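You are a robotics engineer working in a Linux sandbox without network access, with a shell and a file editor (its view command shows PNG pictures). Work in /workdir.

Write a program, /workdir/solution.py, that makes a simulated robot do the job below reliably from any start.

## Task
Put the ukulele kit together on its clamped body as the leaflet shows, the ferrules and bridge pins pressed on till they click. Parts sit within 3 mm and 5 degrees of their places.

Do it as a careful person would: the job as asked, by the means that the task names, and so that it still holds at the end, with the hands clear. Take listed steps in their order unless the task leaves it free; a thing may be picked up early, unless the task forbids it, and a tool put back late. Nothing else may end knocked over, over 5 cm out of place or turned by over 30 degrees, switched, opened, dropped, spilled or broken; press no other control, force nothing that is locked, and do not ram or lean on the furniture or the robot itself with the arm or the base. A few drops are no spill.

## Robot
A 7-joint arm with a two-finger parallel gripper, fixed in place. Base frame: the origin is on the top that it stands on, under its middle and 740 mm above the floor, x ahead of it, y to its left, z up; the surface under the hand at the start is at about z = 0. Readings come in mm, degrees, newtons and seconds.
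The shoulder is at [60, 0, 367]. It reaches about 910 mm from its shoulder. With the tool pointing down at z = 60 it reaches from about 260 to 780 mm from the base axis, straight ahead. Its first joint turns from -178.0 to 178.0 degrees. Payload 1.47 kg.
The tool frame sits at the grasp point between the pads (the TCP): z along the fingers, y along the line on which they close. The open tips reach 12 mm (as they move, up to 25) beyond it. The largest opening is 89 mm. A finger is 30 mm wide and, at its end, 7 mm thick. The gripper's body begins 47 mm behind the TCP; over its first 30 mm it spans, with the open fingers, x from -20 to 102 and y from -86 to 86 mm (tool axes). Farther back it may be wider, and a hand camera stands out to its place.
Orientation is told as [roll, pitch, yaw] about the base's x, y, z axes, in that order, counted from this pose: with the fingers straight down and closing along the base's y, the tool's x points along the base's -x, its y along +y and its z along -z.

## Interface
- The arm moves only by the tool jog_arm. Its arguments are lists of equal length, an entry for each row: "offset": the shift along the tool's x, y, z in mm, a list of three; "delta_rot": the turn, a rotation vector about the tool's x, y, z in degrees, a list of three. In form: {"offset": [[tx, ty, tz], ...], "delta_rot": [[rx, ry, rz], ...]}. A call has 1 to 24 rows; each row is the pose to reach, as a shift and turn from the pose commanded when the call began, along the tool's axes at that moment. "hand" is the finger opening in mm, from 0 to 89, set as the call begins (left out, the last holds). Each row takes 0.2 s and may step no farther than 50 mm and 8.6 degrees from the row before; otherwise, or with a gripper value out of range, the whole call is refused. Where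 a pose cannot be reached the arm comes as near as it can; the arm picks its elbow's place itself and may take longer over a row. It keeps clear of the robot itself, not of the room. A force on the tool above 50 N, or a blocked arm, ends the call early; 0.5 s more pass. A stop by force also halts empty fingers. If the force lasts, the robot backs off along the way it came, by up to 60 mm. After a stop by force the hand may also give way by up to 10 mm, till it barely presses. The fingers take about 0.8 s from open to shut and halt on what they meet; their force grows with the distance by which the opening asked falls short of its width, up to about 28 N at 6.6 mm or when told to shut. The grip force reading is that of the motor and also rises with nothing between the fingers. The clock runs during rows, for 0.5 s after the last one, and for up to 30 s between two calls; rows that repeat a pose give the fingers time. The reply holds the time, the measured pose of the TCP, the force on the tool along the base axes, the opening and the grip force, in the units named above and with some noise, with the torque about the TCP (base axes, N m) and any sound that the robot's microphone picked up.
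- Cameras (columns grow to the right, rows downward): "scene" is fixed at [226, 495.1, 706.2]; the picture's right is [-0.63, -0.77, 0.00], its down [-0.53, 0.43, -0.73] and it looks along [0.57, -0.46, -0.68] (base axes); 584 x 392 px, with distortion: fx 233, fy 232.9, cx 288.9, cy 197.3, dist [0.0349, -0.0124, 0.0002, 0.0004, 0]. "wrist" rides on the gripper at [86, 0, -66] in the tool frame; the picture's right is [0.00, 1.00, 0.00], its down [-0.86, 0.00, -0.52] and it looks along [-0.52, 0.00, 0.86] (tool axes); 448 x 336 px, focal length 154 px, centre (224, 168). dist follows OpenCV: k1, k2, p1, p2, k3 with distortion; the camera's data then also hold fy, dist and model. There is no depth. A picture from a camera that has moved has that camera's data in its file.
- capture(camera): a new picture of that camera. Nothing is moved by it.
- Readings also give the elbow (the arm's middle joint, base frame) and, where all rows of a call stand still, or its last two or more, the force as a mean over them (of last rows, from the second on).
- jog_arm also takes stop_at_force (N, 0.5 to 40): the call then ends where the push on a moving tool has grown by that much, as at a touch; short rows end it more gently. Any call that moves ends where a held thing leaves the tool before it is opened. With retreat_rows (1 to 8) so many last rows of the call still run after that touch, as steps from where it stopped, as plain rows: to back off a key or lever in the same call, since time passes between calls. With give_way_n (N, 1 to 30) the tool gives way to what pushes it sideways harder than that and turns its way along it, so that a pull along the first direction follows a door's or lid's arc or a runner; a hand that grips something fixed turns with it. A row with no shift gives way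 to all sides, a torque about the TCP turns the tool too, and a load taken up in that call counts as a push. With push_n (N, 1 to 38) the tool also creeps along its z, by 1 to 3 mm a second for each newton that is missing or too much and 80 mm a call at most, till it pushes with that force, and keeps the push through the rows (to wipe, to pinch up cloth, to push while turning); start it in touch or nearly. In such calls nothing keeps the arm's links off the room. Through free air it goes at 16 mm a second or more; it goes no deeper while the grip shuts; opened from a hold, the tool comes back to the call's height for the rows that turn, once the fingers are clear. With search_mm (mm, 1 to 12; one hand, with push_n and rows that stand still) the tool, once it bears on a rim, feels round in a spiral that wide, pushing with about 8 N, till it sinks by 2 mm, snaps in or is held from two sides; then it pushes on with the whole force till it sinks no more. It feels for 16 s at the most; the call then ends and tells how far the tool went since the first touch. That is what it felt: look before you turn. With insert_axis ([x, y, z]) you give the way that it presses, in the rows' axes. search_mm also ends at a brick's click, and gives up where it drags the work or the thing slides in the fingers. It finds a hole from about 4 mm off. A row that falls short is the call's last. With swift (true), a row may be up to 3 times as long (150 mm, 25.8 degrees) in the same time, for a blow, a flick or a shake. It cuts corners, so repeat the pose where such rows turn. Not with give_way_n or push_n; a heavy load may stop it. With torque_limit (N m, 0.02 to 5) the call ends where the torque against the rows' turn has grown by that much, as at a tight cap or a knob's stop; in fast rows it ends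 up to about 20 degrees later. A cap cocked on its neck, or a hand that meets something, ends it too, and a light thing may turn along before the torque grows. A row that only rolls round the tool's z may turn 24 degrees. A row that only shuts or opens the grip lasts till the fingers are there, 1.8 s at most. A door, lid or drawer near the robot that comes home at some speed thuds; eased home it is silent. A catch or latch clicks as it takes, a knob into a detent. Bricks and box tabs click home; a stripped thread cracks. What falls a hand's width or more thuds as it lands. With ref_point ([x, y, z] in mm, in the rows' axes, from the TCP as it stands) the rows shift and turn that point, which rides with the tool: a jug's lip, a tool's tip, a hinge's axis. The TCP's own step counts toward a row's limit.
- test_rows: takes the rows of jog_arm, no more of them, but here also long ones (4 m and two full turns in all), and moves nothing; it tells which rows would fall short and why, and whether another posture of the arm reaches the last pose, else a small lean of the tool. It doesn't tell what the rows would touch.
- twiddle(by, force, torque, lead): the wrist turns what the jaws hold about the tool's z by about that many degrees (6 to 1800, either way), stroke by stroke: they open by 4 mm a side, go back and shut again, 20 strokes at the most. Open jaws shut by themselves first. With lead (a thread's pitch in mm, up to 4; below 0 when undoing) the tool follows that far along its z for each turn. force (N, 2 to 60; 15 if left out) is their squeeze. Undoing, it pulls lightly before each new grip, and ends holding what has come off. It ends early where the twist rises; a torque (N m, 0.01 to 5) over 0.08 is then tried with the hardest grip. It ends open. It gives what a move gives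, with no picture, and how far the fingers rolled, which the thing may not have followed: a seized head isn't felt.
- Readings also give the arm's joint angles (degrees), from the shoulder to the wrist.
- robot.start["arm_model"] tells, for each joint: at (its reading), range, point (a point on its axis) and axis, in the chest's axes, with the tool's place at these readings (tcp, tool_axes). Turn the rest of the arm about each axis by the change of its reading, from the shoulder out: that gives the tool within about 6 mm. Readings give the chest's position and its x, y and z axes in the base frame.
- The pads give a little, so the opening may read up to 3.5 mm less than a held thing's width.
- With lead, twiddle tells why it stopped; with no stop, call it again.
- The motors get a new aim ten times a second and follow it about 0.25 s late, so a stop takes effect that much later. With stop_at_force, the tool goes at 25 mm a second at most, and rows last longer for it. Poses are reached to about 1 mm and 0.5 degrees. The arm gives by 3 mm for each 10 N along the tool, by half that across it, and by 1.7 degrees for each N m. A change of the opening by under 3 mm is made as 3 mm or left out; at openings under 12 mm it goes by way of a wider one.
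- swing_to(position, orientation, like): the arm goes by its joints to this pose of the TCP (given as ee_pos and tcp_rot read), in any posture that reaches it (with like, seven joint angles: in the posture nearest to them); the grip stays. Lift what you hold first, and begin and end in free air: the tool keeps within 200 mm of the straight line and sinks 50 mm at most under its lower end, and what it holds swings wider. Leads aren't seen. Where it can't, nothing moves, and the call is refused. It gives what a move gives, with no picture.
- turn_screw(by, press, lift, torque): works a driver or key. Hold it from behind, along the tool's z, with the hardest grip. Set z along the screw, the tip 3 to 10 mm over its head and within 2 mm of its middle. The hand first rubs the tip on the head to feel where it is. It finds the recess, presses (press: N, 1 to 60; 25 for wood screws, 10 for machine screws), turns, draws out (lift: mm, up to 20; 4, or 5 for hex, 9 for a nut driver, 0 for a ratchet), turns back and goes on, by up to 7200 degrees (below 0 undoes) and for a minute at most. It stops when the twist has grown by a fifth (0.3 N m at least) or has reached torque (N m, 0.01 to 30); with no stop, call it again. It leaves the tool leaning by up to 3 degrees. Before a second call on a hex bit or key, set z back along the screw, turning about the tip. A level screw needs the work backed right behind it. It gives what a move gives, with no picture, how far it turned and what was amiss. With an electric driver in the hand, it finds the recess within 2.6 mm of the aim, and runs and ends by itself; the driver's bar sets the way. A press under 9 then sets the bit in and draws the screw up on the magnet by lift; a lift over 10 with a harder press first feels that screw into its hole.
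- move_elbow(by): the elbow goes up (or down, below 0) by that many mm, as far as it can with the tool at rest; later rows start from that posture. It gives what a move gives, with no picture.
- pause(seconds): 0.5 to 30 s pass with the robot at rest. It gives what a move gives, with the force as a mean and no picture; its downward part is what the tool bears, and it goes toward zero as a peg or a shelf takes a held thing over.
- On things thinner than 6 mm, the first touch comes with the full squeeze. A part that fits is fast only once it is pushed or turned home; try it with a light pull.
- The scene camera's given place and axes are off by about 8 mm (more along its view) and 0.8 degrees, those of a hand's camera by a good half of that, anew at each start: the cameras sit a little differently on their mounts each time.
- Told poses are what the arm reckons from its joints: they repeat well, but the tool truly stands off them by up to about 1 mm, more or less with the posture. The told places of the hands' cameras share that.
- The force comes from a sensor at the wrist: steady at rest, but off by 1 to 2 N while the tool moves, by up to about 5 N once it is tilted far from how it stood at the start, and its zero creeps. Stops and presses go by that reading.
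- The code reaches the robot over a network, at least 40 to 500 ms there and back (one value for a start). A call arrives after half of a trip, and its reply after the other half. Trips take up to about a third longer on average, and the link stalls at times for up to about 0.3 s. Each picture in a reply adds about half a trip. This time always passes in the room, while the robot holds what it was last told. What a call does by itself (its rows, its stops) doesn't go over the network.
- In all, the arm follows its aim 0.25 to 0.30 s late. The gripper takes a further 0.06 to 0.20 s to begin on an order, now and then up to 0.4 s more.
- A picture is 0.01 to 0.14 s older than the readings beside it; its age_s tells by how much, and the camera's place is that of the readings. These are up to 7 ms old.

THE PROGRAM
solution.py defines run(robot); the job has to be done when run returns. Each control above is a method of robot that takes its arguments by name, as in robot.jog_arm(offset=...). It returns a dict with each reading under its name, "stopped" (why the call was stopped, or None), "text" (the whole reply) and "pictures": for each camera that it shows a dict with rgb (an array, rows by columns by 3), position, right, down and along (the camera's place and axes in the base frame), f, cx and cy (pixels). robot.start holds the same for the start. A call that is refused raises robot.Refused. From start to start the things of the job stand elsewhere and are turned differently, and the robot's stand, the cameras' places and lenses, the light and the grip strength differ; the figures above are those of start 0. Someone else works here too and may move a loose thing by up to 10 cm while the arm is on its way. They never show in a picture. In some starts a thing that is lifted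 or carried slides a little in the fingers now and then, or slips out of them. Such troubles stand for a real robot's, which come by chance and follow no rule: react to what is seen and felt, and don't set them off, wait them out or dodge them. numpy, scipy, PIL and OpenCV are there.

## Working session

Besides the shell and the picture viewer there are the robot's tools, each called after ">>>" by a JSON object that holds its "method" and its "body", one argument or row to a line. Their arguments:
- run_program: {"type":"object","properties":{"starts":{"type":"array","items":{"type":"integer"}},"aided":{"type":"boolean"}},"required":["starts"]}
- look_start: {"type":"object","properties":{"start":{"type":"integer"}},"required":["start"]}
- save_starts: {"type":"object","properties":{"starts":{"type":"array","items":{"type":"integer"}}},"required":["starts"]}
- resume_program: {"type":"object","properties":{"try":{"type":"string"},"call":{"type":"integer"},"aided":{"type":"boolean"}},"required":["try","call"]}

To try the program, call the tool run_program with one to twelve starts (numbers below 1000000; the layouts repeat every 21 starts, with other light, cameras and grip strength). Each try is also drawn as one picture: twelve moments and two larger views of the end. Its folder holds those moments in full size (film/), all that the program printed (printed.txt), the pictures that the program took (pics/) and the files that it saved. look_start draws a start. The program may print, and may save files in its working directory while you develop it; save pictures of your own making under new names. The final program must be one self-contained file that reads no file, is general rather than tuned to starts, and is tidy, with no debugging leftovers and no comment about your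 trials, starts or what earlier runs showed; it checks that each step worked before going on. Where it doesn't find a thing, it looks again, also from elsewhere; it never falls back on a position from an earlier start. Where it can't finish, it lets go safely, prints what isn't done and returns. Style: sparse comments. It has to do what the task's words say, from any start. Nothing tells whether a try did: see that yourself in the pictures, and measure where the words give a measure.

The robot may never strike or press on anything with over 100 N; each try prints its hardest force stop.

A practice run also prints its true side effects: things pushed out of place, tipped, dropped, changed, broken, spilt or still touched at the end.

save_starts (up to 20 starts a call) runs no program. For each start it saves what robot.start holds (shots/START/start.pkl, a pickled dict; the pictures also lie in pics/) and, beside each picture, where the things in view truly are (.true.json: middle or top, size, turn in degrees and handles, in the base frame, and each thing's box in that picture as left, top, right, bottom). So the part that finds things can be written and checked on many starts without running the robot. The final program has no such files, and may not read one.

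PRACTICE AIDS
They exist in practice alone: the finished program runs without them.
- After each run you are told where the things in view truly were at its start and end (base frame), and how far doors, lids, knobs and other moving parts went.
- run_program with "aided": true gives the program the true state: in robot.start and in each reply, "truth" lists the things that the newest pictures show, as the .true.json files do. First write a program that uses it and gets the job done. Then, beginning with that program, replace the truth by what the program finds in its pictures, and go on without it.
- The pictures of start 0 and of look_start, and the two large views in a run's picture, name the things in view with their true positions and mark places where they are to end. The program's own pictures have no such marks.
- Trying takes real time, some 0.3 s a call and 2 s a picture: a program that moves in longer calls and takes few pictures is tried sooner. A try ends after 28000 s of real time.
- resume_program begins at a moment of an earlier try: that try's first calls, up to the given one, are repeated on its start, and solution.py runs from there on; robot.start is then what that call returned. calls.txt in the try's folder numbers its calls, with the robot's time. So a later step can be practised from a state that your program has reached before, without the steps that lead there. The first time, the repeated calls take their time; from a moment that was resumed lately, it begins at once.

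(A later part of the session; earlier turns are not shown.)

```bash
cd /workdir && cat src/p6_job.py
```

```text
# ---------------------------------------------------------------- the job

LEANS = range(-44, 45, 4)
TRIAL_SHIFTS = [(0, 0), (0, 0), (-0.8, 0), (0.8, 0), (0, 0.8), (0, -0.8), (-1.6, 0), (1.6, 0), (-2.5, 0), (2.5, 0)]
ATTEMPTS, LIFT = 6, 20
Choice = namedtuple("Choice", "cost grip tool spin")


def sideways(tool, x, y, z=0.0):
    """The tool pose shifted level along its own x and y, and up."""
    along_y = unit(tool[:3, 1] * (1, 1, 0))
    return at(*(x * np.cross(Z, along_y) + y * along_y + z * Z)) @ tool


def opening_for(grip):
    return min(89.0, max(grip.width + 10, 14))


def tools_for(grips):
    """(cost, grip, tool pose in the part's frame) for each way to apply the grips."""
    options = [(grip.cost + abs(lean) / 6, grip, tool_for(grip, lean)) for grip in grips
               for lean in (grip.leans[:1] if grip.leans else LEANS)]
    return [option for option in options if option[2] is not None]


class Job(Bench):
    def __init__(self, robot):
        super().__init__(robot)
        self.held = self.pinch = None
        self.missed = []

    def seat(self, step):
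        return self.pose_of(step.base) @ step.seat

    # ------------------------------------------------------------ taking a part

    def choose(self, name, grips, seat=None):
        """The way to take the part that best suits where it lies and, if given, its seat."""
        (part, pose), options = self.thing(name), []
        for cost, grip, tool in tools_for(grips):
            placing = 0 if seat is None else strain(seat @ tool)
            for spin in range(0, 360, part.symmetry):
                pick = pose @ at(yaw=spin) @ tool
                total = cost + placing + strain(pick) + 0.5 * (spin == part.symmetry == 180)
                if total < np.inf:
                    roll = abs(polar(pick)[3] - (180 if seat is None else polar(seat @ tool)[3]))
                    again = sum(gap(pick, other)[0] < 15 and abs(pick[:3, 1] @ other[:3, 1]) > 0.8 for other in self.missed)
                    total += min(strain(sideways(pick, -60, 0, 30)), 2) / 4 + roll / 400 + 2 * again
                    options.append((total, grip, tool, spin))
        boxes, best = self.obstacles(name), Choice(np.inf, None, None, 0)
        for total, grip, tool, spin in sorted(options, key=lambda option: option[0]):
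            if total >= best.cost:
                break
            hand, pick = hand_cloud(opening_for(grip)), pose @ at(yaw=spin) @ tool
            ends = [at(z=3) @ pick, at(z=LIFT) @ pick] + ([] if seat is None else [at(z=3) @ seat @ tool])
            if all(clearance(boxes, hand, end) > 1.2 for end in ends):
                room = min(clearance(boxes, hand[hand[:, 2] < -25], end) for end in ends)
                total += 12 * ramp(room, 12, 3)
                if room > 3 and total < best.cost:
                    best = Choice(total, grip, tool, spin)
        if best.grip: note("choose", round(best[0], 2), tuple(best.grip), best.spin, polar(pose @ at(yaw=best.spin) @ best.tool).round(), seat is None or polar(seat @ best.tool).round())  #DEV
        return best

    def peek(self, hover, x, y):
        """A picture from beside the hover pose."""
        shifts = itertools.product((1, 0.6, 0.3), (8, 40, 80), (1, -1) if y else (1,))
        options = [(k / 2, sideways(hover, x * share, y * side, rise)) for k, (share, rise, side) in enumerate(shifts)]
        return [self.arm.look()] if self.visit(options, 6) else []

    def sight(self, name, grip, tool):
        """Hovers over the part and measures it from close by."""
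        anchor, views = HOLDER.name if name in self.stock else name, []
        for _ in range(3):
            part, pose = self.thing(name)
            hover, pinch = at(z=grip.depth + 14) @ pose @ tool, apply(pose, (grip.x, grip.y, 0))
            if not views:
                eye = apply(hover, self.arm.mount[:3, 3]) - pinch
                views = self.peek(hover, -np.hypot(*eye[:2]) * (0.4 if length_of(part) > 150 else 0.9), 0)
            self.travel(hover)
            views.append(self.arm.look())
            model, before = self.where[anchor]
            fit = measure(model, self.screened(views, anchor), before, (4,) + FINE, apply(inv(before), pinch))
            note("source", fit.share, views[-1].contrast(model.edges, fit.pose, model.tone), fit.count, delta(before, fit.pose), fit.pose[:3, 3]); keep(name + "_src", views, source=fit.pose, item=pose)  #DEV
            stray = model.name in FALLEN
            if (fit.share < 0.4 or views[-1].contrast(model.edges, fit.pose, model.tone) < 0.1 if stray else
                    fit.share < 0.6 or support(model.edges, views[-1:], fit.pose) < 0.5):
                raise Moved(f"the {anchor} is not where it was")
            spin = wrap(yaw_of(before) - yaw_of(fit.pose)) if model.symmetry < 30 else 0
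            if model is ROSETTE:
                spin = carving_angle(views[0], fit.pose)
            self.where[anchor] = model, fit.pose @ at(yaw=spin)
            if gap(self.pose_of(name), pose)[0] < 4:
                break
        pose = self.pose_of(name)
        if name in self.stock:
            spread = (0.5, 0.5, 0.1, 0.1, 0.1, 0.01 if part.symmetry < 180 else 0.5)
            fit = refine(part.edges, self.screened(views, name), pose, spread)
            note("item", fit.share, fit.count, support(part.edges, views[-1:], fit.pose), delta(pose, fit.pose))  #DEV
            if fit.share < 0.5 or support(part.edges, views[-1:], fit.pose) < 0.4:
                self.forget(name, pose[:3, 3])
                raise Trouble(f"the {name} is not in the holder")
            pose = levelled(fit.pose)
        return pose

    def pick(self, name, choice):
        """Takes the part and lifts it."""
        arm, (_, grip, tool, spin) = self.arm, choice
        if grip is None:
            raise Trouble(f"the {name} cannot be reached")
        known = self.stock if name in self.stock else self.where
        part, place = known[name]
        known[name] = part, place @ at(yaw=spin)
        arm.fingers(opening_for(grip))
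        pose = self.sight(name, grip, tool)
        arm.settle(at(z=grip.depth + 5) @ pose @ tool, within=0.5, hop=6)
        arm.nudge(pose @ tool, 2, stop_at_force=7)
        note("at", delta(pose @ tool, arm.pose), arm.force)  #DEV
        if gap(arm.pose, pose @ tool)[0] > 2.2:
            self.missed.append(pose @ tool)
            raise Moved(f"the fingers met something on the way to the {name}")
        if part is FALLEN.get(part.name) and depth_of(part) - grip.depth < 1 and arm.touch(4, 2):
            note("floor", self.tip_level() + depth_of(part) - pose[2, 3], arm.force)  #DEV
            pose = at(*pose[:2, 3], self.tip_level() + depth_of(part), yaw_of(pose))
        arm.fingers(0)
        note("closed", arm.width, arm.reading["gripper_force"], arm.force)  #DEV
        if abs(arm.width - grip.width) > 2.5:
            self.missed.append(pose @ tool)
            raise Moved(f"the fingers did not get hold of the {name}")
        held = inv(arm.pose) @ pose
        held[1, 3] -= apply(held, (grip.x, grip.y, 0))[1]
        self.forget(name, pose[:3, 3])
        self.pinch = apply(held, (grip.x, grip.y, -grip.depth / 2))
        self.hold(part, held)
        arm.grasp = arm.width
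        arm.shift((0, 0, LIFT), 3)

    def hold(self, part, held):
        self.held, self.load = held, moved(held, part.boxes)

    def release(self):
        self.arm.grasp, self.held, self.load = None, None, []
        self.arm.fingers(min(89, max(self.arm.width + 8, 14)))
        self.arm.shift((0, 0, 18), 5)

    def put_down(self, name, part, lean=None):
        """Sets the held part on a free piece of the table. With a lean it is let go tilted, and tips over."""
        arm, boxes, points, options = self.arm, self.obstacles(), self.points(), []
        spots = apply(self.body, [(x, y, -60) for x in range(-480, 401, 30) for y in range(-180, 151, 30)])
        dx, dy, _ = (spots - SHOULDER).T
        costs = (120 / np.clip(box_distance(boxes, spots), 1, 120) + np.abs(np.hypot(dx, dy) - 480) / 120
                 + 2 * ramp(np.abs(np.degrees(np.arctan2(dy, dx))), 50, 80)
                 + np.linalg.norm(spots - arm.pose[:3, 3], axis=1) / 600)
        attitude = inv(self.held) if lean is None else turn(Y * lean) @ DOWN @ at(*-self.pinch)
        regrips = [self.held @ tool_for(grip) for grip in part.grips[:2] if lean is None]
        for k, yaw in itertools.product(np.argsort(costs)[:30], ALL_ROUND):
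            tool = at(*spots[k], yaw) @ attitude
            tool[2, 3] += 14 - apply(tool, points)[:, 2].min()
            if box_distance(boxes, apply(tool, [-170 * Z, -247 * Z])).min() > 90:
                options.append((costs[k] + sum(min(strain(tool @ regrip), 2) for regrip in regrips), tool))
        if not self.visit(options, 10):
            raise Trouble(f"there is no room to set the {name} down")
        arm.shift((0, 0, -6), 3, stop_at_force=4)
        arm.touch(18)
        arm.shift((0, 0, 0.5))
        pose = arm.pose @ self.held
        note("put down", polar(arm.pose).round(), pose[:3, 3])  #DEV
        self.last_seen[name] = apply(pose, middle_of(part))
        self.release()

    def swing_path(self, swing, lean):
        """The tool's poses, in the frame of the soundboard's edge, that turn the held part upright."""
        stages = [(angle, lean) for angle in np.arange(lean, 90.1, 7.5)]
        stages += [(90, less) for less in np.arange(lean - 7.5, -0.1, -7.5)]
        facing, grasp = at(yaw=90 + 90 * np.sign(swing.contact[0])), inv(self.held @ at(*swing.pivot))
        path = [facing @ at(*-apply(turn(Y * angle), swing.contact) - swing.below * Z) @ turn(Y * lean) @ grasp
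                for angle, lean in stages]
        flush = [(-1, 0, 0)] if swing.below else [(0, 0, -3), (0, 0, -6), (-1.5, 0, -6)]
        return path + [at(*shift) @ path[-1] for shift in flush]

    def swing_upright(self, part, swing):
        """Bears the held part against the edge of the clamped body, so that it turns between the pads."""
        arm, pivot, clear = self.arm, self.held @ at(*swing.pivot), at(2.5 * (swing.below > 0))
        others, points = self.obstacles("body"), self.points()
        for lean in swing.leans:
            path = self.swing_path(swing, lean)
            hover = at(z=swing.below + 8) @ clear @ path[0]
            rims = [(max(strain(rim @ pose) for pose in path[::3]), rim) for rim in self.body @ np.array(body_rims())]
            if self.visit([(cost, rim @ hover) for cost, rim in rims if cost < np.inf
                           and all(clearance(others, points, rim @ pose) > 5 for pose in path[::3])], 3):
                break
        else:
            raise Trouble(f"there is no room to turn the {part.name} upright")
        rim = arm.aim @ inv(hover)
        arm.settle(rim @ hover, hop=5)
        arm.nudge(rim @ clear @ path[0], 2)
        note("fold", lean, polar(arm.pose).round(), arm.reading["joint angles"], arm.force, rim[:3, 0])  #DEV
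        arm.force_along([rim @ pose for pose in path])
        self.hold(part, pivot @ turn(Y * 90) @ at(*-np.array(swing.pivot)) @ side_lie(part))
        self.pinch = pivot[:3, 3]
        arm.line(rim @ at(5) @ path[-1], 2)
        arm.shift((0, 0, 22), 4)
        arm.shift(-9 * rim[:3, 0])
        keep("fold1" + part.name, [arm.look()], held=self.held, rim=rim, pinch=self.pinch, truth=truth_in_hand(arm, self.held)); note("folded", truth_in_hand(arm, self.held), arm.reading["joint angles"])  #DEV

    def stands_in_hand(self, step):
        """Whether the swung pin has come upright. If so, reckons its yaw so that the hand has room at its seat."""
        before = self.held
        if self.in_hand(step.part, self.arm.look(), np.arange(-90, 26, 5)) < 0.55 or gap(before, self.held)[1] > 28:
            return False
        boxes, hand, options = self.obstacles(), hand_cloud(self.arm.width + 8), []
        for yaw in range(0, 360, 15):
            tool = at(z=3) @ self.seat(step) @ inv(self.held @ at(yaw=yaw))
            options.append((strain(tool) + 3 * ramp(clearance(boxes, hand, tool), 2.5, 0), yaw))
        self.hold(step.part, self.held @ at(yaw=min(options)[1]))
        return True

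    def find(self, step):
        self.arm.fingers(89)
        if step.name in self.stock:
            self.find_large(HOLDER)
        elif step.part.name in FALLEN:
            self.find_small(step.name, step.part)
        else:
            self.find_large(step.part)

    def fetch(self, step, search):
        """Gets the part into the hand, held as its seat needs it."""
        name, part = step.name, step.part
        for count in range(7):
            if search or name not in self.stock:
                self.find(step)
            lie = self.thing(name)[0]
            choice = self.choose(name, lie.grips, self.seat(step) if lie is part else None)
            if choice.cost > (1e3 if count else 8):
                spare = self.choose(name, any_grips(lie))
                if spare.cost + 4 < choice.cost:
                    self.pick(name, spare)
                    self.put_down(name, lie)
                    continue
            self.pick(name, choice)
            if lie is part:
                return
            if choice.grip.leans:
                self.put_down(name, lie, choice.grip.leans[1])
                continue
            self.swing_upright(part, lie.swing)
            if part is PIN and self.stands_in_hand(step):
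                return
            self.put_down(name, part)
        raise Trouble(f"the {name} could not be taken the right way up")

    # ------------------------------------------------------------ putting it in

    def sight_frame(self):
        """A frame at the pinch, with z along the camera's line of sight and y along the pads' travel."""
        sight = self.pinch - self.arm.mount[:3, 3]
        return at(*self.pinch) @ turn(Y * np.degrees(np.arctan2(sight[0], sight[2])))

    def in_hand(self, part, view, swings=()):
        """Measures how the part has slid along the pads. A small one shows that only across the line of sight."""
        frame, length, swung = self.sight_frame(), length_of(part), len(swings) > 0
        group, start, view.blockers = placed(inv(frame) @ self.held, part.edges), view.tool @ frame, view.hand
        spread = ((0.8, 0.3, 0.02, 0.3, 4 if swung else 0.7, 0.3) if length < 60 else
                  (0.5, 0.5, 0.5, 0.6, 0.7, 0.6) if length < 150 else (0.6, 0.5, 0.6, 0.7, 1.5, 0.7))
        fit = refine(group, [view], start, spread)
        if fit.share < 0.8 or swung:
            slides = itertools.product(np.arange(-5, 5.1, 1 if length < 150 else 1.25),
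                                       (0,) if length < 60 else np.arange(-5, 5.1, 2.5),
                                       swings if swung else np.arange(-10, 10.1, 2 if length > 150 else 5) if length > 60 else (0,))
            guesses = [(np.linalg.norm([x, z, swing / 4]), start @ at(x, 0, z) @ turn(Y * swing)) for x, z, swing in slides]
            guesses.sort(key=lambda g: g[0] / 100 - support(group, [view], g[1], 1.1))
            for _, guess in guesses[:3]:
                other = refine(group, [view], guess, spread)
                if other.share > max(fit.share + 0.08, 0.6):
                    fit = other
        note("in hand", fit.share, fit.count, delta(start, fit.pose)); keep(part.name + "_hand", [view], before=self.held, pinch=self.pinch)  #DEV
        if fit.share > 0.45:
            self.hold(part, frame @ inv(start) @ fit.pose @ inv(frame) @ self.held)
        return fit.share

    def above(self, seat, height):
        return at(z=height) @ seat @ inv(self.held)

    def proud(self, seat):
        return (self.arm.pose @ self.held)[2, 3] - seat[2, 3]

    def aim_at_seat(self, step):
        """Hovers over the seat and measures it and the held part in the same picture."""
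        views = self.peek(self.above(self.seat(step), step.entry + 12), *step.peek)
        if views:
            self.in_hand(step.part, views[0])
        self.travel(self.above(self.seat(step), step.entry + 12))
        views.append(self.arm.look())
        self.in_hand(step.part, views[-1])
        base = self.pose_of(step.base)
        fit = refine(step.socket, self.screened(views, step.base), base, (1.5, 1.5, 0.7, 0.1, 0.1, 0.3),
                     pivot=step.seat[:3, 3])
        note("socket", fit.share, fit.count, fit.doubt[:3], delta(base @ step.seat, fit.pose @ step.seat)); keep(step.name + "_sock", views, held=self.held, base=fit.pose)  #DEV
        return (fit.pose if fit.share > 0.55 else base) @ step.seat

    def gauge(self, step, seat):
        """Touches the part down beside its socket, to feel the slide that the camera cannot see."""
        arm, start = self.arm, self.above(seat, step.entry + 5)
        aside = (sideways(start, *step.rim) - start)[:3, 3]
        arm.line(at(*aside * np.sign(aside @ seat[:3, 0] + 0.01)) @ start, 4)
        if not arm.touch(11, 2.5):
            raise Trouble(f"the {step.name} is not held as it should be")
        error = self.proud(seat) - step.entry
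        note("gauge", error, arm.force)  #DEV
        sight = self.sight_frame()[:3, 2]
        way = sight / (arm.pose[2, :3] @ sight) if abs(error) > 0.9 else arm.pose[2, :3]
        self.hold(step.part, at(*-error * way) @ self.held)
        arm.shift((0, 0, 6), 3)

    def lower(self, step, seat):
        """Lowers the part in stages, yielding to side forces."""
        arm = self.arm
        arm.wait()
        free, clicks = arm.force, arm.clicks
        left, aside, stalls = step.entry + 2.5, seat[:3, 3] - (arm.pose @ self.held)[:3, 3], 0
        for stage in range(14):
            goal = seat.copy()
            goal[:3, 3] = (arm.pose @ self.held)[:3, 3] + (*aside[:2], -min(8, left + 4))
            arm.nudge(goal @ inv(self.held), 0.8, stop_at_force=3 if step.clicks or not stage else 8)
            arm.wait()
            if length_of(step.part) > 150:
                self.in_hand(step.part, arm.look())
            before, left = left, self.proud(seat)
            note("down", delta(seat, arm.pose @ self.held), (arm.force - free) @ seat[:3, :3])  #DEV
            stalls += before - left < 1
            if left < 1.4 or stalls == 2 or step.clicks and before - left < 6.5:
                break
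            force = (arm.force - free) * (1, 1, 0)
            aside = np.clip(force / 6, -0.5, 0.5) * (np.linalg.norm(force) > 0.6)
        if step.part is PIN:
            arm.push(6, free)
            if self.proud(seat) < step.loose and arm.clicks == clicks:
                arm.push(19, free)

    def insert(self, step):
        arm, seat = self.arm, self.aim_at_seat(step)
        if step.rim:
            self.gauge(step, seat)
        for x, y in TRIAL_SHIFTS:
            target = sideways(self.above(seat, 0), x, y) @ self.held
            arm.settle(self.above(target, step.entry + 2.5), self.held[:3, 3])
            note("settled", (x, y), delta(at(z=step.entry + 2.5) @ seat, arm.pose @ self.held))  #DEV
            self.lower(step, target)
            if self.proud(seat) < step.loose:
                self.release()
                self.where[step.name] = step.part, seat
                return
            arm.shift((0, 0, step.entry + 8 - self.proud(seat)), 2)
            self.in_hand(step.part, arm.look())
        raise Trouble(f"the {step.name} would not go in")

    def press(self, step, clicks):
        """Pushes the part home with the fingertips, and checks its height."""
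        arm, seat = self.arm, self.pose_of(step.name)
        arm.fingers(step.presses[0].width)
        hover = at(z=10) @ seat
        if not self.visit([(cost * 1.5, hover @ tool) for cost, _, tool in tools_for(step.presses)], 0.3):
            raise Trouble(f"the {step.name} cannot be pressed")
        arm.settle(arm.aim, (0, 0, 25), 0.35 if step.clicks else 1, 5)
        arm.wait()
        free = arm.force
        arm.touch(14)
        for force in (30, 38) if step.clicks else (6, 22):
            arm.push(force, free)
            height = self.tip_level() - seat[2, 3] + step.presses[0].depth
            note("press", force, arm.width, height)  #DEV
            if arm.clicks > clicks if step.clicks else height < 1.5:
                break
        if step.part is FERRULE:
            arm.fingers(16)
        arm.shift((0, 0, 45), 9)
        if step.clicks and arm.clicks == clicks:
            raise Trouble(f"the {step.name} did not click")
        if not step.clicks and abs(height) > 2.2:
            raise Trouble(f"the {step.name} does not sit flush")

    def tip_level(self):
        return apply(self.arm.pose, [(x, 0, tip_depth(self.arm.width)) for x in (15, -15)])[:, 2].min()

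    def in_place(self, step, views):
        """Whether the views show the part in its seat; if so, notes just where."""
        part, seat = step.part, self.seat(step)
        spread = (1, 1, 0.3, 0.1, 0.1, 0.01 if part.symmetry < 180 else 0.5)
        fits = [refine(part.edges, self.screened(views, step.name), at(z=rise) @ seat, spread)
                for rise in ((0, 3, 6) if part is PIN else (0,))]
        fit = max(fits, key=lambda f: f.share)
        spin = carving_angle(views[-1], fit.pose) if part is ROSETTE else 0
        note("in place", step.name, fit.share, fit.count, delta(seat, fit.pose), spin); keep(step.name + "_done", views, seat=seat)  #DEV
        if fit.share < 0.55 or np.hypot(*(fit.pose - seat)[:2, 3]) > 2.3 or abs(spin) > 4:
            return False
        self.where[step.name] = part, seat if step.clicks else levelled(fit.pose)
        return True

    def inspect(self, step):
        self.arm.fingers(89)
        views = self.look_round(apply(self.seat(step), middle_of(step.part)), 150 + length_of(step.part) / 3, 2)
        return bool(views) and self.in_place(step, views)

    def free_hand(self, step):
        """After a mishap: sets down what is still held, and draws the hand back."""
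        arm = self.arm
        for _ in range(2):
            if arm.grasp:
                try:
                    arm.shift((0, 0, step.entry + 15), 4)
                    self.put_down(step.name, step.part)
                except Trouble as trouble:
                    note("free hand:", trouble)  #DEV
                    continue
        if arm.grasp:
            arm.touch(arm.pose[2, 3])
        if self.held is not None:
            self.last_seen[step.name] = apply(arm.pose @ self.held, middle_of(step.part))
        self.release()

    def secure(self, step, clicks):
        """Presses the seated part home and checks it."""
        if not (step.clicks and self.arm.clicks > clicks):
            self.press(step, clicks)
        if not step.clicks:
            self.arm.wait()
            if not (self.in_place(step, [self.arm.look()]) or self.inspect(step)):
                raise Trouble(f"the {step.name} is not in its place")

    def near_seat(self, step):
        middle = middle_of(step.part)
        place = apply(self.pose_of(step.name), middle) if step.name in self.where else self.last_seen.get(step.name)
        return place is not None and np.linalg.norm(place - apply(self.seat(step), middle)) < 50

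    def take_out(self, step):
        self.pick(step.name, self.choose(step.name, step.part.grips))
        self.arm.shift((0, 0, step.entry), 3)
        self.put_down(step.name, step.part)

    def fit_part(self, step):
        """Fits one part. After a mishap it looks where the part is now, and goes on from there."""
        clicks, troubles, presses, self.missed = self.arm.clicks, [], 0, []
        while len(troubles) < ATTEMPTS and sum(isinstance(trouble, Missing) for trouble in troubles) < 2:
            try:
                seated = bool(troubles) and self.near_seat(step) and self.inspect(step)
                if seated and presses == 2:
                    self.take_out(step)
                if not seated or presses == 2:
                    presses = 0
                    self.fetch(step, search=bool(troubles) and isinstance(troubles[-1], Moved))
                    self.insert(step)
                presses += 1
                return self.secure(step, clicks)
            except Trouble as trouble:
                note("TROUBLE", trouble); print(step.name, "-", trouble)  #DEV
                troubles.append(trouble)
                self.free_hand(step)
        raise troubles[-1]

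    def prepare(self, steps):
        self.arm.shift((0, 0, max(0, 330 - self.arm.pose[2, 3])))
        self.find_body()
        self.calibrate()
        self.survey([NECK, FRETBOARD, BRIDGE, ROSETTE, HOLDER])
        for name, boxes in RESTS.items():
            if name in self.where:
                self.fixtures = self.fixtures + moved(self.pose_of(name), boxes)
        slots = {name: iter(poses) for name, poses in IN_HOLDER.items()}
        self.stock = {step.name: (step.part, next(slots[step.part.name])) for step in steps if step.part.name in slots}

    def withdraw(self):
        self.arm.fingers(89)
        self.arm.shift((0, 0, max(0, 260 - self.arm.pose[2, 3])))


def run(robot):
    job, steps, failed = Job(robot), leaflet(), []
    job.prepare(steps)
    for step in steps:
        if ONLY and step.name not in ONLY: continue  #DEV
        note("=====", step.name, job.arm.reading["time_s"]); DEV.update(step=step.name, job=job)  #DEV
        if step.base in failed:
            failed.append(step.name)
            continue
        try:
            job.fit_part(step)
        except Trouble:
            failed.append(step.name)
    job.withdraw()
    print("failed:", failed)
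```

```bash
cd /workdir && cat src/p5_job.py dev_tail.py
```

```text
# ---------------------------------------------------------------- the bench

# Behind the jig stand the leaflet, leaning back, a mug and the wall.
BACKDROP = [box((-440, 178), (0, 200), (-20, 300), at(0, 175, -66) @ turn(X * -27)),
            box((370, 520), (280, 430), (-66, 34)), box((-1000, 1000), (430, 600), (-66, 1200))]
SURVEY_SPOTS = [(270, 40), (-120, -50), (-400, -30), (80, -170), (-280, -210), (-560, -90), (420, -120), (0, 130)]


class Bench:
    """Knows where things are, and looks for them."""

    def __init__(self, robot):
        self.robot = robot
        self.arm = Arm(robot)
        self.where = {}
        self.stock = {}
        self.last_seen = {}
        self.fixtures = OWN_BOXES
        self.load = []

    @property
    def body(self):
        return self.pose_of("body")

    def thing(self, name):
        """The part as it lies, and its pose."""
        if name in self.stock:
            part, slot = self.stock[name]
            return part, self.pose_of(HOLDER.name) @ slot
        return self.where[name]

    def pose_of(self, name):
        return self.thing(name)[1]

    def forget(self, name, place):
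        self.where.pop(name, None)
        self.stock.pop(name, None)
        self.last_seen[name] = place

    def solids(self, without=None):
        names = [*self.where, *(self.stock if HOLDER.name in self.where else ())]
        things = [self.thing(name) for name in names if name != without]
        return [b for part, pose in things for b in moved(pose, part.boxes)]

    def obstacles(self, without=None):
        return self.solids(without) + self.fixtures

    def points(self):
        hand = hand_cloud(self.arm.width)
        return np.r_[hand, cloud(self.load)] if self.load else hand

    def travel(self, goal):
        self.arm.travel(goal, self.obstacles(), self.points())

    def screened(self, views, name):
        """The views, told what may hide the named thing."""
        for view in views:
            load = [Box(view.tool @ b.pose, b.half + 2) for b in self.load] if view.hand else []
            view.blockers = view.hand + load + self.solids(name) + OWN_BOXES
        return views

    def visit(self, options, room=10.0):
        """Goes to the cheapest of the (cost, tool pose) options that is clear and within reach."""
        here, boxes, points = self.arm.here(), self.obstacles(), self.points()
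        ranked = sorted(((cost + strain(pose) + abs(polar(pose)[3] - here[3]) / 200, k)
                         for k, (cost, pose) in enumerate(options)))
        clear = (options[k][1] for cost, k in ranked if cost < np.inf and clearance(boxes, points, options[k][1]) > room)
        poses = []
        for pose in itertools.islice(clear, 12):
            poses.append(pose)
            if self.try_travel(pose):
                return True
        if poses:
            self.arm.unwind()
        return any(self.try_travel(pose) for pose in poses)

    def try_travel(self, goal):
        try:
            if self.arm.can_follow(self.arm.route(goal, self.obstacles(), self.points())):
                self.travel(goal)
                return True
        except Unreachable:
            note("  unreachable", polar(goal).round())  #DEV
        return False

    def overlook(self, target, distance, earlier=(), pitch=12):
        """A picture of the target from about that far, and from another side than the earlier ones."""
        options, mount = [], self.arm.mount
        screens = OWN_BOXES + (moved(self.body, BODY.boxes) if "body" in self.where else [])
        around = target + 6 * Z + np.pad(disc(distance / 8, 6), ((0, 0), (0, 1)))
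        for yaw, lean in itertools.product(range(0, 360, 20), (25, 12, 0, -15, -30)):
            tool = at(yaw=yaw) @ turn(Y * lean) @ DOWN
            tool[:3, 3] = target - apply(tool @ mount, distance * unit(np.array([0, -0.25, 1])))
            eye = apply(tool, mount[:3, 3])
            alike = sum(np.exp(-np.sum((eye - view.pose[:3, 3]) ** 2) / (0.6 * distance) ** 2) for view in earlier)
            options.append((abs(lean - pitch) / 15 + 6 * hidden_by(screens, eye, around).mean() + 4 * alike, tool))
        return [self.arm.look()] if self.visit(options, min(25, distance / 12)) else []

    def look_round(self, target, distance, count):
        views = []
        for _ in range(count):
            views += self.overlook(target, distance, views)
        return views

    def find_body(self):
        views = [View(self.robot.start["pictures"]["scene"])]
        for spot in ((330, 0), (300, -350), (300, 350), None):
            for _, pose in candidates(BODY, views, at(350, 0, BODY.lies_at), (500, 850), cell=3, count=3, margin=12):
                fit = refine(BODY.edges, views, pose, (10, 10, 5, 0.5, 0.5, 5))
                if fit.share > 0.7 and fit.count > 100:
                    self.note_body(at(*fit.pose[:2, 3], BODY.lies_at, yaw_of(fit.pose)))
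                    return
            if spot:
                views = (self.overlook(np.array([*spot, 0.0]), 480)
                         or [View(self.robot.capture(camera="scene")["pictures"]["scene"])])
        raise Trouble("the ukulele's body was not found")

    def note_body(self, pose):
        self.where["body"] = BODY, pose
        self.fixtures = OWN_BOXES + moved(pose, JIG + BACKDROP)

    def calibrate(self):
        """Measures how the hand camera sits on its mount, from views of the body all round."""
        middle = polar(self.body @ at(40, 0, 125) @ DOWN)
        middle[1] = np.clip(middle[1], 250, 620)
        rolls = [(50, 0), (115, 25), (180, 0), (180, -25), (245, 25), (310, 0)]
        views = []
        for roll, pitch in rolls[::1 if self.arm.here()[3] < 180 else -1]:
            options = [(k, at(z=rise) @ unpolar([*middle[:3], roll + aside, 0, pitch * share]))
                       for k, (share, rise, aside) in enumerate(itertools.product((1, 0.5), (0, 40), (0, -20, 20)))]
            if self.visit(options, 15):
                views.append(self.arm.look())
        if len(views) < 3:
            raise Trouble("the body could not be seen from enough sides")
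        rough = self.body
        for view in self.screened(views, "body"):
            _, guess = candidates(BODY, [view], self.body, (200, 140), count=1)[0]
            fit = refine(BODY.edges, [view], guess, (8, 8, 5, 0.5, 0.5, 3), WIDE)
            if fit.share > 0.7:
                rough = at(*fit.pose[:2, 3], BODY.lies_at, yaw_of(fit.pose))
                break
        fit = refine(BODY.edges, views, rough, (8, 8, 0.6, 0.15, 0.15, 3), (12, 10) + WIDE, calibrate=True)
        if fit.share < 0.7:
            raise Trouble("the hand camera could not be calibrated")
        self.note_body(levelled(fit.pose))
        self.arm.correction = fit.correction
        note("calibrated", fit.share, delta(np.eye(4), fit.correction), fit.pose[:3, 3], yaw_of(fit.pose))  #DEV

    def spot(self, part, views, centre, half, heights=()):
        """Looks for a large part in the given region of the views, and notes where it is."""
        middle, best = middle_of(part), (0, None)
        for height in (part.lies_at, *heights):
            frame = at(*centre[:2], height, yaw_of(self.body))
            for score, pose in candidates(part, self.screened(views, part.name), frame, half):
                seeing = [v for v in views if v.sees(apply(pose, part.edges["point"])).mean() > 0.4]
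                seeing = sorted(seeing, key=lambda v: -np.linalg.norm(v.pose[:3, 3] - pose[:3, 3]))
                if score < 0.25 or not seeing:
                    continue
                for flip, slide in itertools.product((0, 180), (0, -4, 4) if part is FRETBOARD else (0,)):
                    guess = pose @ at(*middle, flip) @ at(*(slide * X - middle))
                    fit = measure(part, seeing if heights else seeing[-1:], guess, (5, 4) + FINE, middle)
                    if fit.share > 0.6 and score + fit.share > best[0]:
                        spin = carving_angle(seeing[-1], fit.pose) if part is ROSETTE else 0
                        best = score + fit.share, fit.pose @ at(yaw=spin), fit.share
            if best[0] and best[2] > 0.8:
                break
        if best[0]:
            self.where[part.name] = part, best[1]
        note("spot", part.name, best[0] and (round(best[0], 2), round(best[2], 2), best[1][:3, 3], round(yaw_of(best[1])), round(tilt_of(best[1]))))  #DEV
        return best[0] > 0

    def survey(self, parts):
        """Looks over the table, from more places while something is missing."""
        views = []
        for count, (x, y) in enumerate(SURVEY_SPOTS):
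            views += self.overlook(apply(self.body, (x, y, -65)), 360)
            if count >= 2:
                parts = [p for p in parts if not self.spot(p, views, apply(self.body, (-80, 0, 0)), (640, 400))]
                if not parts:
                    break

    def find_large(self, part):
        """Looks for the part where it was last, and then all over."""
        heights = [level + depth_of(part) for level in (0, 13, 65.7)]
        for attempt in range(2):
            if part.name in self.where:
                self.last_seen[part.name] = apply(self.pose_of(part.name), middle_of(part))
            if part.name in self.last_seen:
                centre, distance = self.last_seen[part.name], 230 + length_of(part) / 5
                views = self.overlook(centre, distance)
                if views and self.spot(part, views, centre, (140, 140)) and tilt_of(self.pose_of(part.name)) < 1:
                    return
                for further in (0, 90):
                    views += self.overlook(centre, distance + further, views)
                    keep("large" + part.name, views, centre=centre)  #DEV
                    if views and self.spot(part, views, centre, (140 + further,) * 2, heights):
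                        return
            if attempt == 0:
                self.survey([part])
        raise Missing(f"the {part.name} was not found")

    def sightings(self, name, tone, views, centre, half):
        """Free places where something small of that tone lies, the clearest and nearest first."""
        boxes, found, levels = self.obstacles(name), [], [0]
        for top in sorted(b.pose[2, 3] + b.half[2] for b in boxes if min(b.half[:2]) > 14):
            if levels[-1] + 2.5 < top < 78:
                levels.append(top)
        for level in levels:
            score = specks(tone, self.screened(views, name), at(*centre[:2], level + 4), (half, half))
            rows, columns = np.nonzero((score > 0.1) & (score == cv2.dilate(score, np.ones((7, 7)))))
            places = np.c_[centre[0] - half + 2 * columns, centre[1] - half + 2 * rows, level + 4 + 0 * rows]
            borne = box_distance(boxes, places - 5 * Z) < 1 if level else True
            possible = borne & (box_distance(boxes, places) > 1.2)
            merit = score[rows, columns] - np.linalg.norm(places[:, :2] - centre[:2], axis=1) / 2000
            found += zip(merit[possible], places[possible])
        return [place for _, place in sorted(found, key=lambda f: -f[0])]

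    def make_out(self, name, part, views, place):
        """Tries each way that the small part can lie there, and notes the best that fits."""
        best = 0.53, None
        for lie in [part] * (part is not PIN) + [lies[part.name] for lies in (FALLEN, UPSIDE_DOWN) if part.name in lies]:
            middle, frame = lie.boxes[0].pose[:3, 3] * (1, 1, 0), at(*place[:2], place[2] - 4 + depth_of(lie))
            if length_of(part) > 30:
                lower = at(z=-depth_of(lie) / 2)
                start = inv(lower) @ candidates(lie, views, lower @ frame, (40, 40), 1, 1, 5)[0][1]
                guesses = [start @ at(*middle, yaw) @ at(*-middle) for yaw in (0, -6, 6)]
            else:
                guesses = [frame @ at(yaw=yaw) @ at(*-middle) for yaw in range(0, lie.symmetry, 20)]
            for guess in guesses:
                fit = refine(lie.edges, views, guess, LEVEL, (4,) + FINE, middle)
                contrasts = np.array([view.contrast(lie.edges, fit.pose, lie.tone) for view in views])
                if (contrasts > 0.18).sum() > 1:
                    merit = (fit.share + fit.close + np.nanmean(contrasts)) / 3
                    if DEV.get("verbose"): note("      ", lie is part, lie is UPSIDE_DOWN.get(part.name), round(yaw_of(fit.pose)), round(merit, 2), round(fit.share, 2), round(fit.close, 2), contrasts)  #DEV
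                    best = max(best, (merit, (lie, levelled(fit.pose))), key=lambda option: option[0])
        note("make out", place, best[0], best[1] and (best[1][0] is part, best[1][0] is UPSIDE_DOWN.get(part.name), best[1][1][:3, 3], round(yaw_of(best[1][1]))), truth_near(place)); keep("small" + name, views, place=place, boxes=[tuple(b) for b in self.obstacles(name)], truth=truth_near(place))  #DEV
        if best[1]:
            self.where[name] = best[1]
        return best[1] is not None

    def find_small(self, name, part):
        """Looks for a stray small part near where it was last, and then all over."""
        if name in self.where:
            self.forget(name, apply(self.pose_of(name), middle_of(self.thing(name)[0])))
        last, tried = self.last_seen[name] * (1, 1, 0), []
        spots = sorted((apply(self.body, (x, y, -65)) for x, y in SURVEY_SPOTS), key=lambda s: np.linalg.norm(s - last))
        for centre, distance in [(last, 220), (last, 300)] + [(spot, 300) for spot in spots]:
            if DEV.get("short") and centre is not last: break  #DEV
            views = self.look_round(centre, distance, 2)
            places = self.sightings(name, part.tone, views, centre, 0.8 * distance) if views else []
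            note("sightings", centre, np.array(places[:4]).round().tolist()); keep("wide" + name, views, centre=centre, boxes=[tuple(b) for b in self.obstacles(name)])  #DEV
            for place in places[:3]:
                if any(np.linalg.norm(place - other) < 12 for other in tried):
                    continue
                tried.append(place)
                close = self.look_round(place, 140, 3)
                for near in self.sightings(name, part.tone, close, place, 24)[:2] if close else ():
                    if self.make_out(name, part, close, near):
                        return
        raise Missing(f"the {name} was not found")


import pickle, time
np.set_printoptions(suppress=True, precision=2, linewidth=220, floatmode="fixed")
_kept = [0]
DEV = {}
_log = open('log.txt', 'w')
def note(*a):
    print(*[round(float(x), 2) if isinstance(x, (float, np.floating)) else x for x in a], flush=True, file=_log)
def delta(a, b):
    d = inv(a) @ b
    return np.r_[d[:3, 3], rotvec_of(d)]
def keep(name, views, **more):
    out = []
    for v in views:
        d = {k: x for k, x in v.__dict__.items() if k not in ("light", "rgb", "blockers", "hand", "tones")}
        d["rgb"] = v.rgb.astype(np.uint8); d["blockers"] = [tuple(b) for b in v.blockers]; d["hand"] = [tuple(b) for b in v.hand]
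        out.append(d)
    _kept[0] += 1
    pickle.dump(dict(views=out, **more), open(f"k{_kept[0]:03d}_{name.replace(' ', '')}.pkl", "wb"))
def truth_in_hand(arm, held):
    t = _last.get("truth") or []
    if isinstance(t, dict): t = t.get("things", t)
    p = (arm.pose @ held)[:3, 3]
    near = [x for x in t if np.linalg.norm(np.array(x.get("centre", (0, 0, 0))) - p) < 25]
    return [(x["name"], apply(inv(arm.pose), x["centre"]), x.get("tilt"), x.get("foot_top_z")) for x in near], held[:3, 3]
_last = {}
_listen = Arm.listen
def _l(self, reading):
    if reading.get("pictures"): _last.update(reading)
    return _listen(self, reading)
Arm.listen = _l
DROPS = {}
_rng = np.random.default_rng(int(time.time() * 1000) % 100000)
_pick = Job.pick
def _p(self, name, choice):
    part = self.thing(name)[0]
    _pick(self, name, choice)
    force_drop(self, name, part, DROPS.pop(name, None))
def force_drop(self, name, part, mode):
    arm = self.arm
    if mode == "tumble":
        grid = apply(self.body, [(x, y, -60) for x in range(-450, 401, 20) for y in range(-150, 100, 20)])
        rad = np.hypot(*(grid - SHOULDER)[:, :2].T)
        k = np.argmax(np.where(abs(rad - 450) < 130, box_distance(self.obstacles(), grid), -1))
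        tilt = turn(X * 30) if part is NUT else turn(Y * 32)
        self.visit([(0, at(*grid[k][:2], 95, yaw) @ tilt @ DOWN) for yaw in range(0, 360, 20)], 5)
    elif mode == "carry":
        goal = at(z=40) @ self.seat([s for s in leaflet() if s.name == name][0]) @ inv(self.held)
        rows = arcs(arm.route(goal, self.obstacles(), self.points()))
        k = int(_rng.uniform(0, 0.9) * len(rows))
        arm.jog(rows[:k + 1])
    if mode:
        note("DEV drop", mode, arm.pose[:3, 3])
        arm.grasp = None; arm.fingers(min(89, arm.width + 6)); arm.grasp = 200; arm.wait()
Job.pick = _p
def truth_near(p):
    t = _last.get("truth") or []
    return [(x["name"], x["centre"], x.get("yaw"), x.get("tilt")) for x in t if np.linalg.norm(np.array(x.get("centre", (0, 0, 0))) - p) < 32 and x["name"][:4] in ("bras", "brid", "bone")]
```

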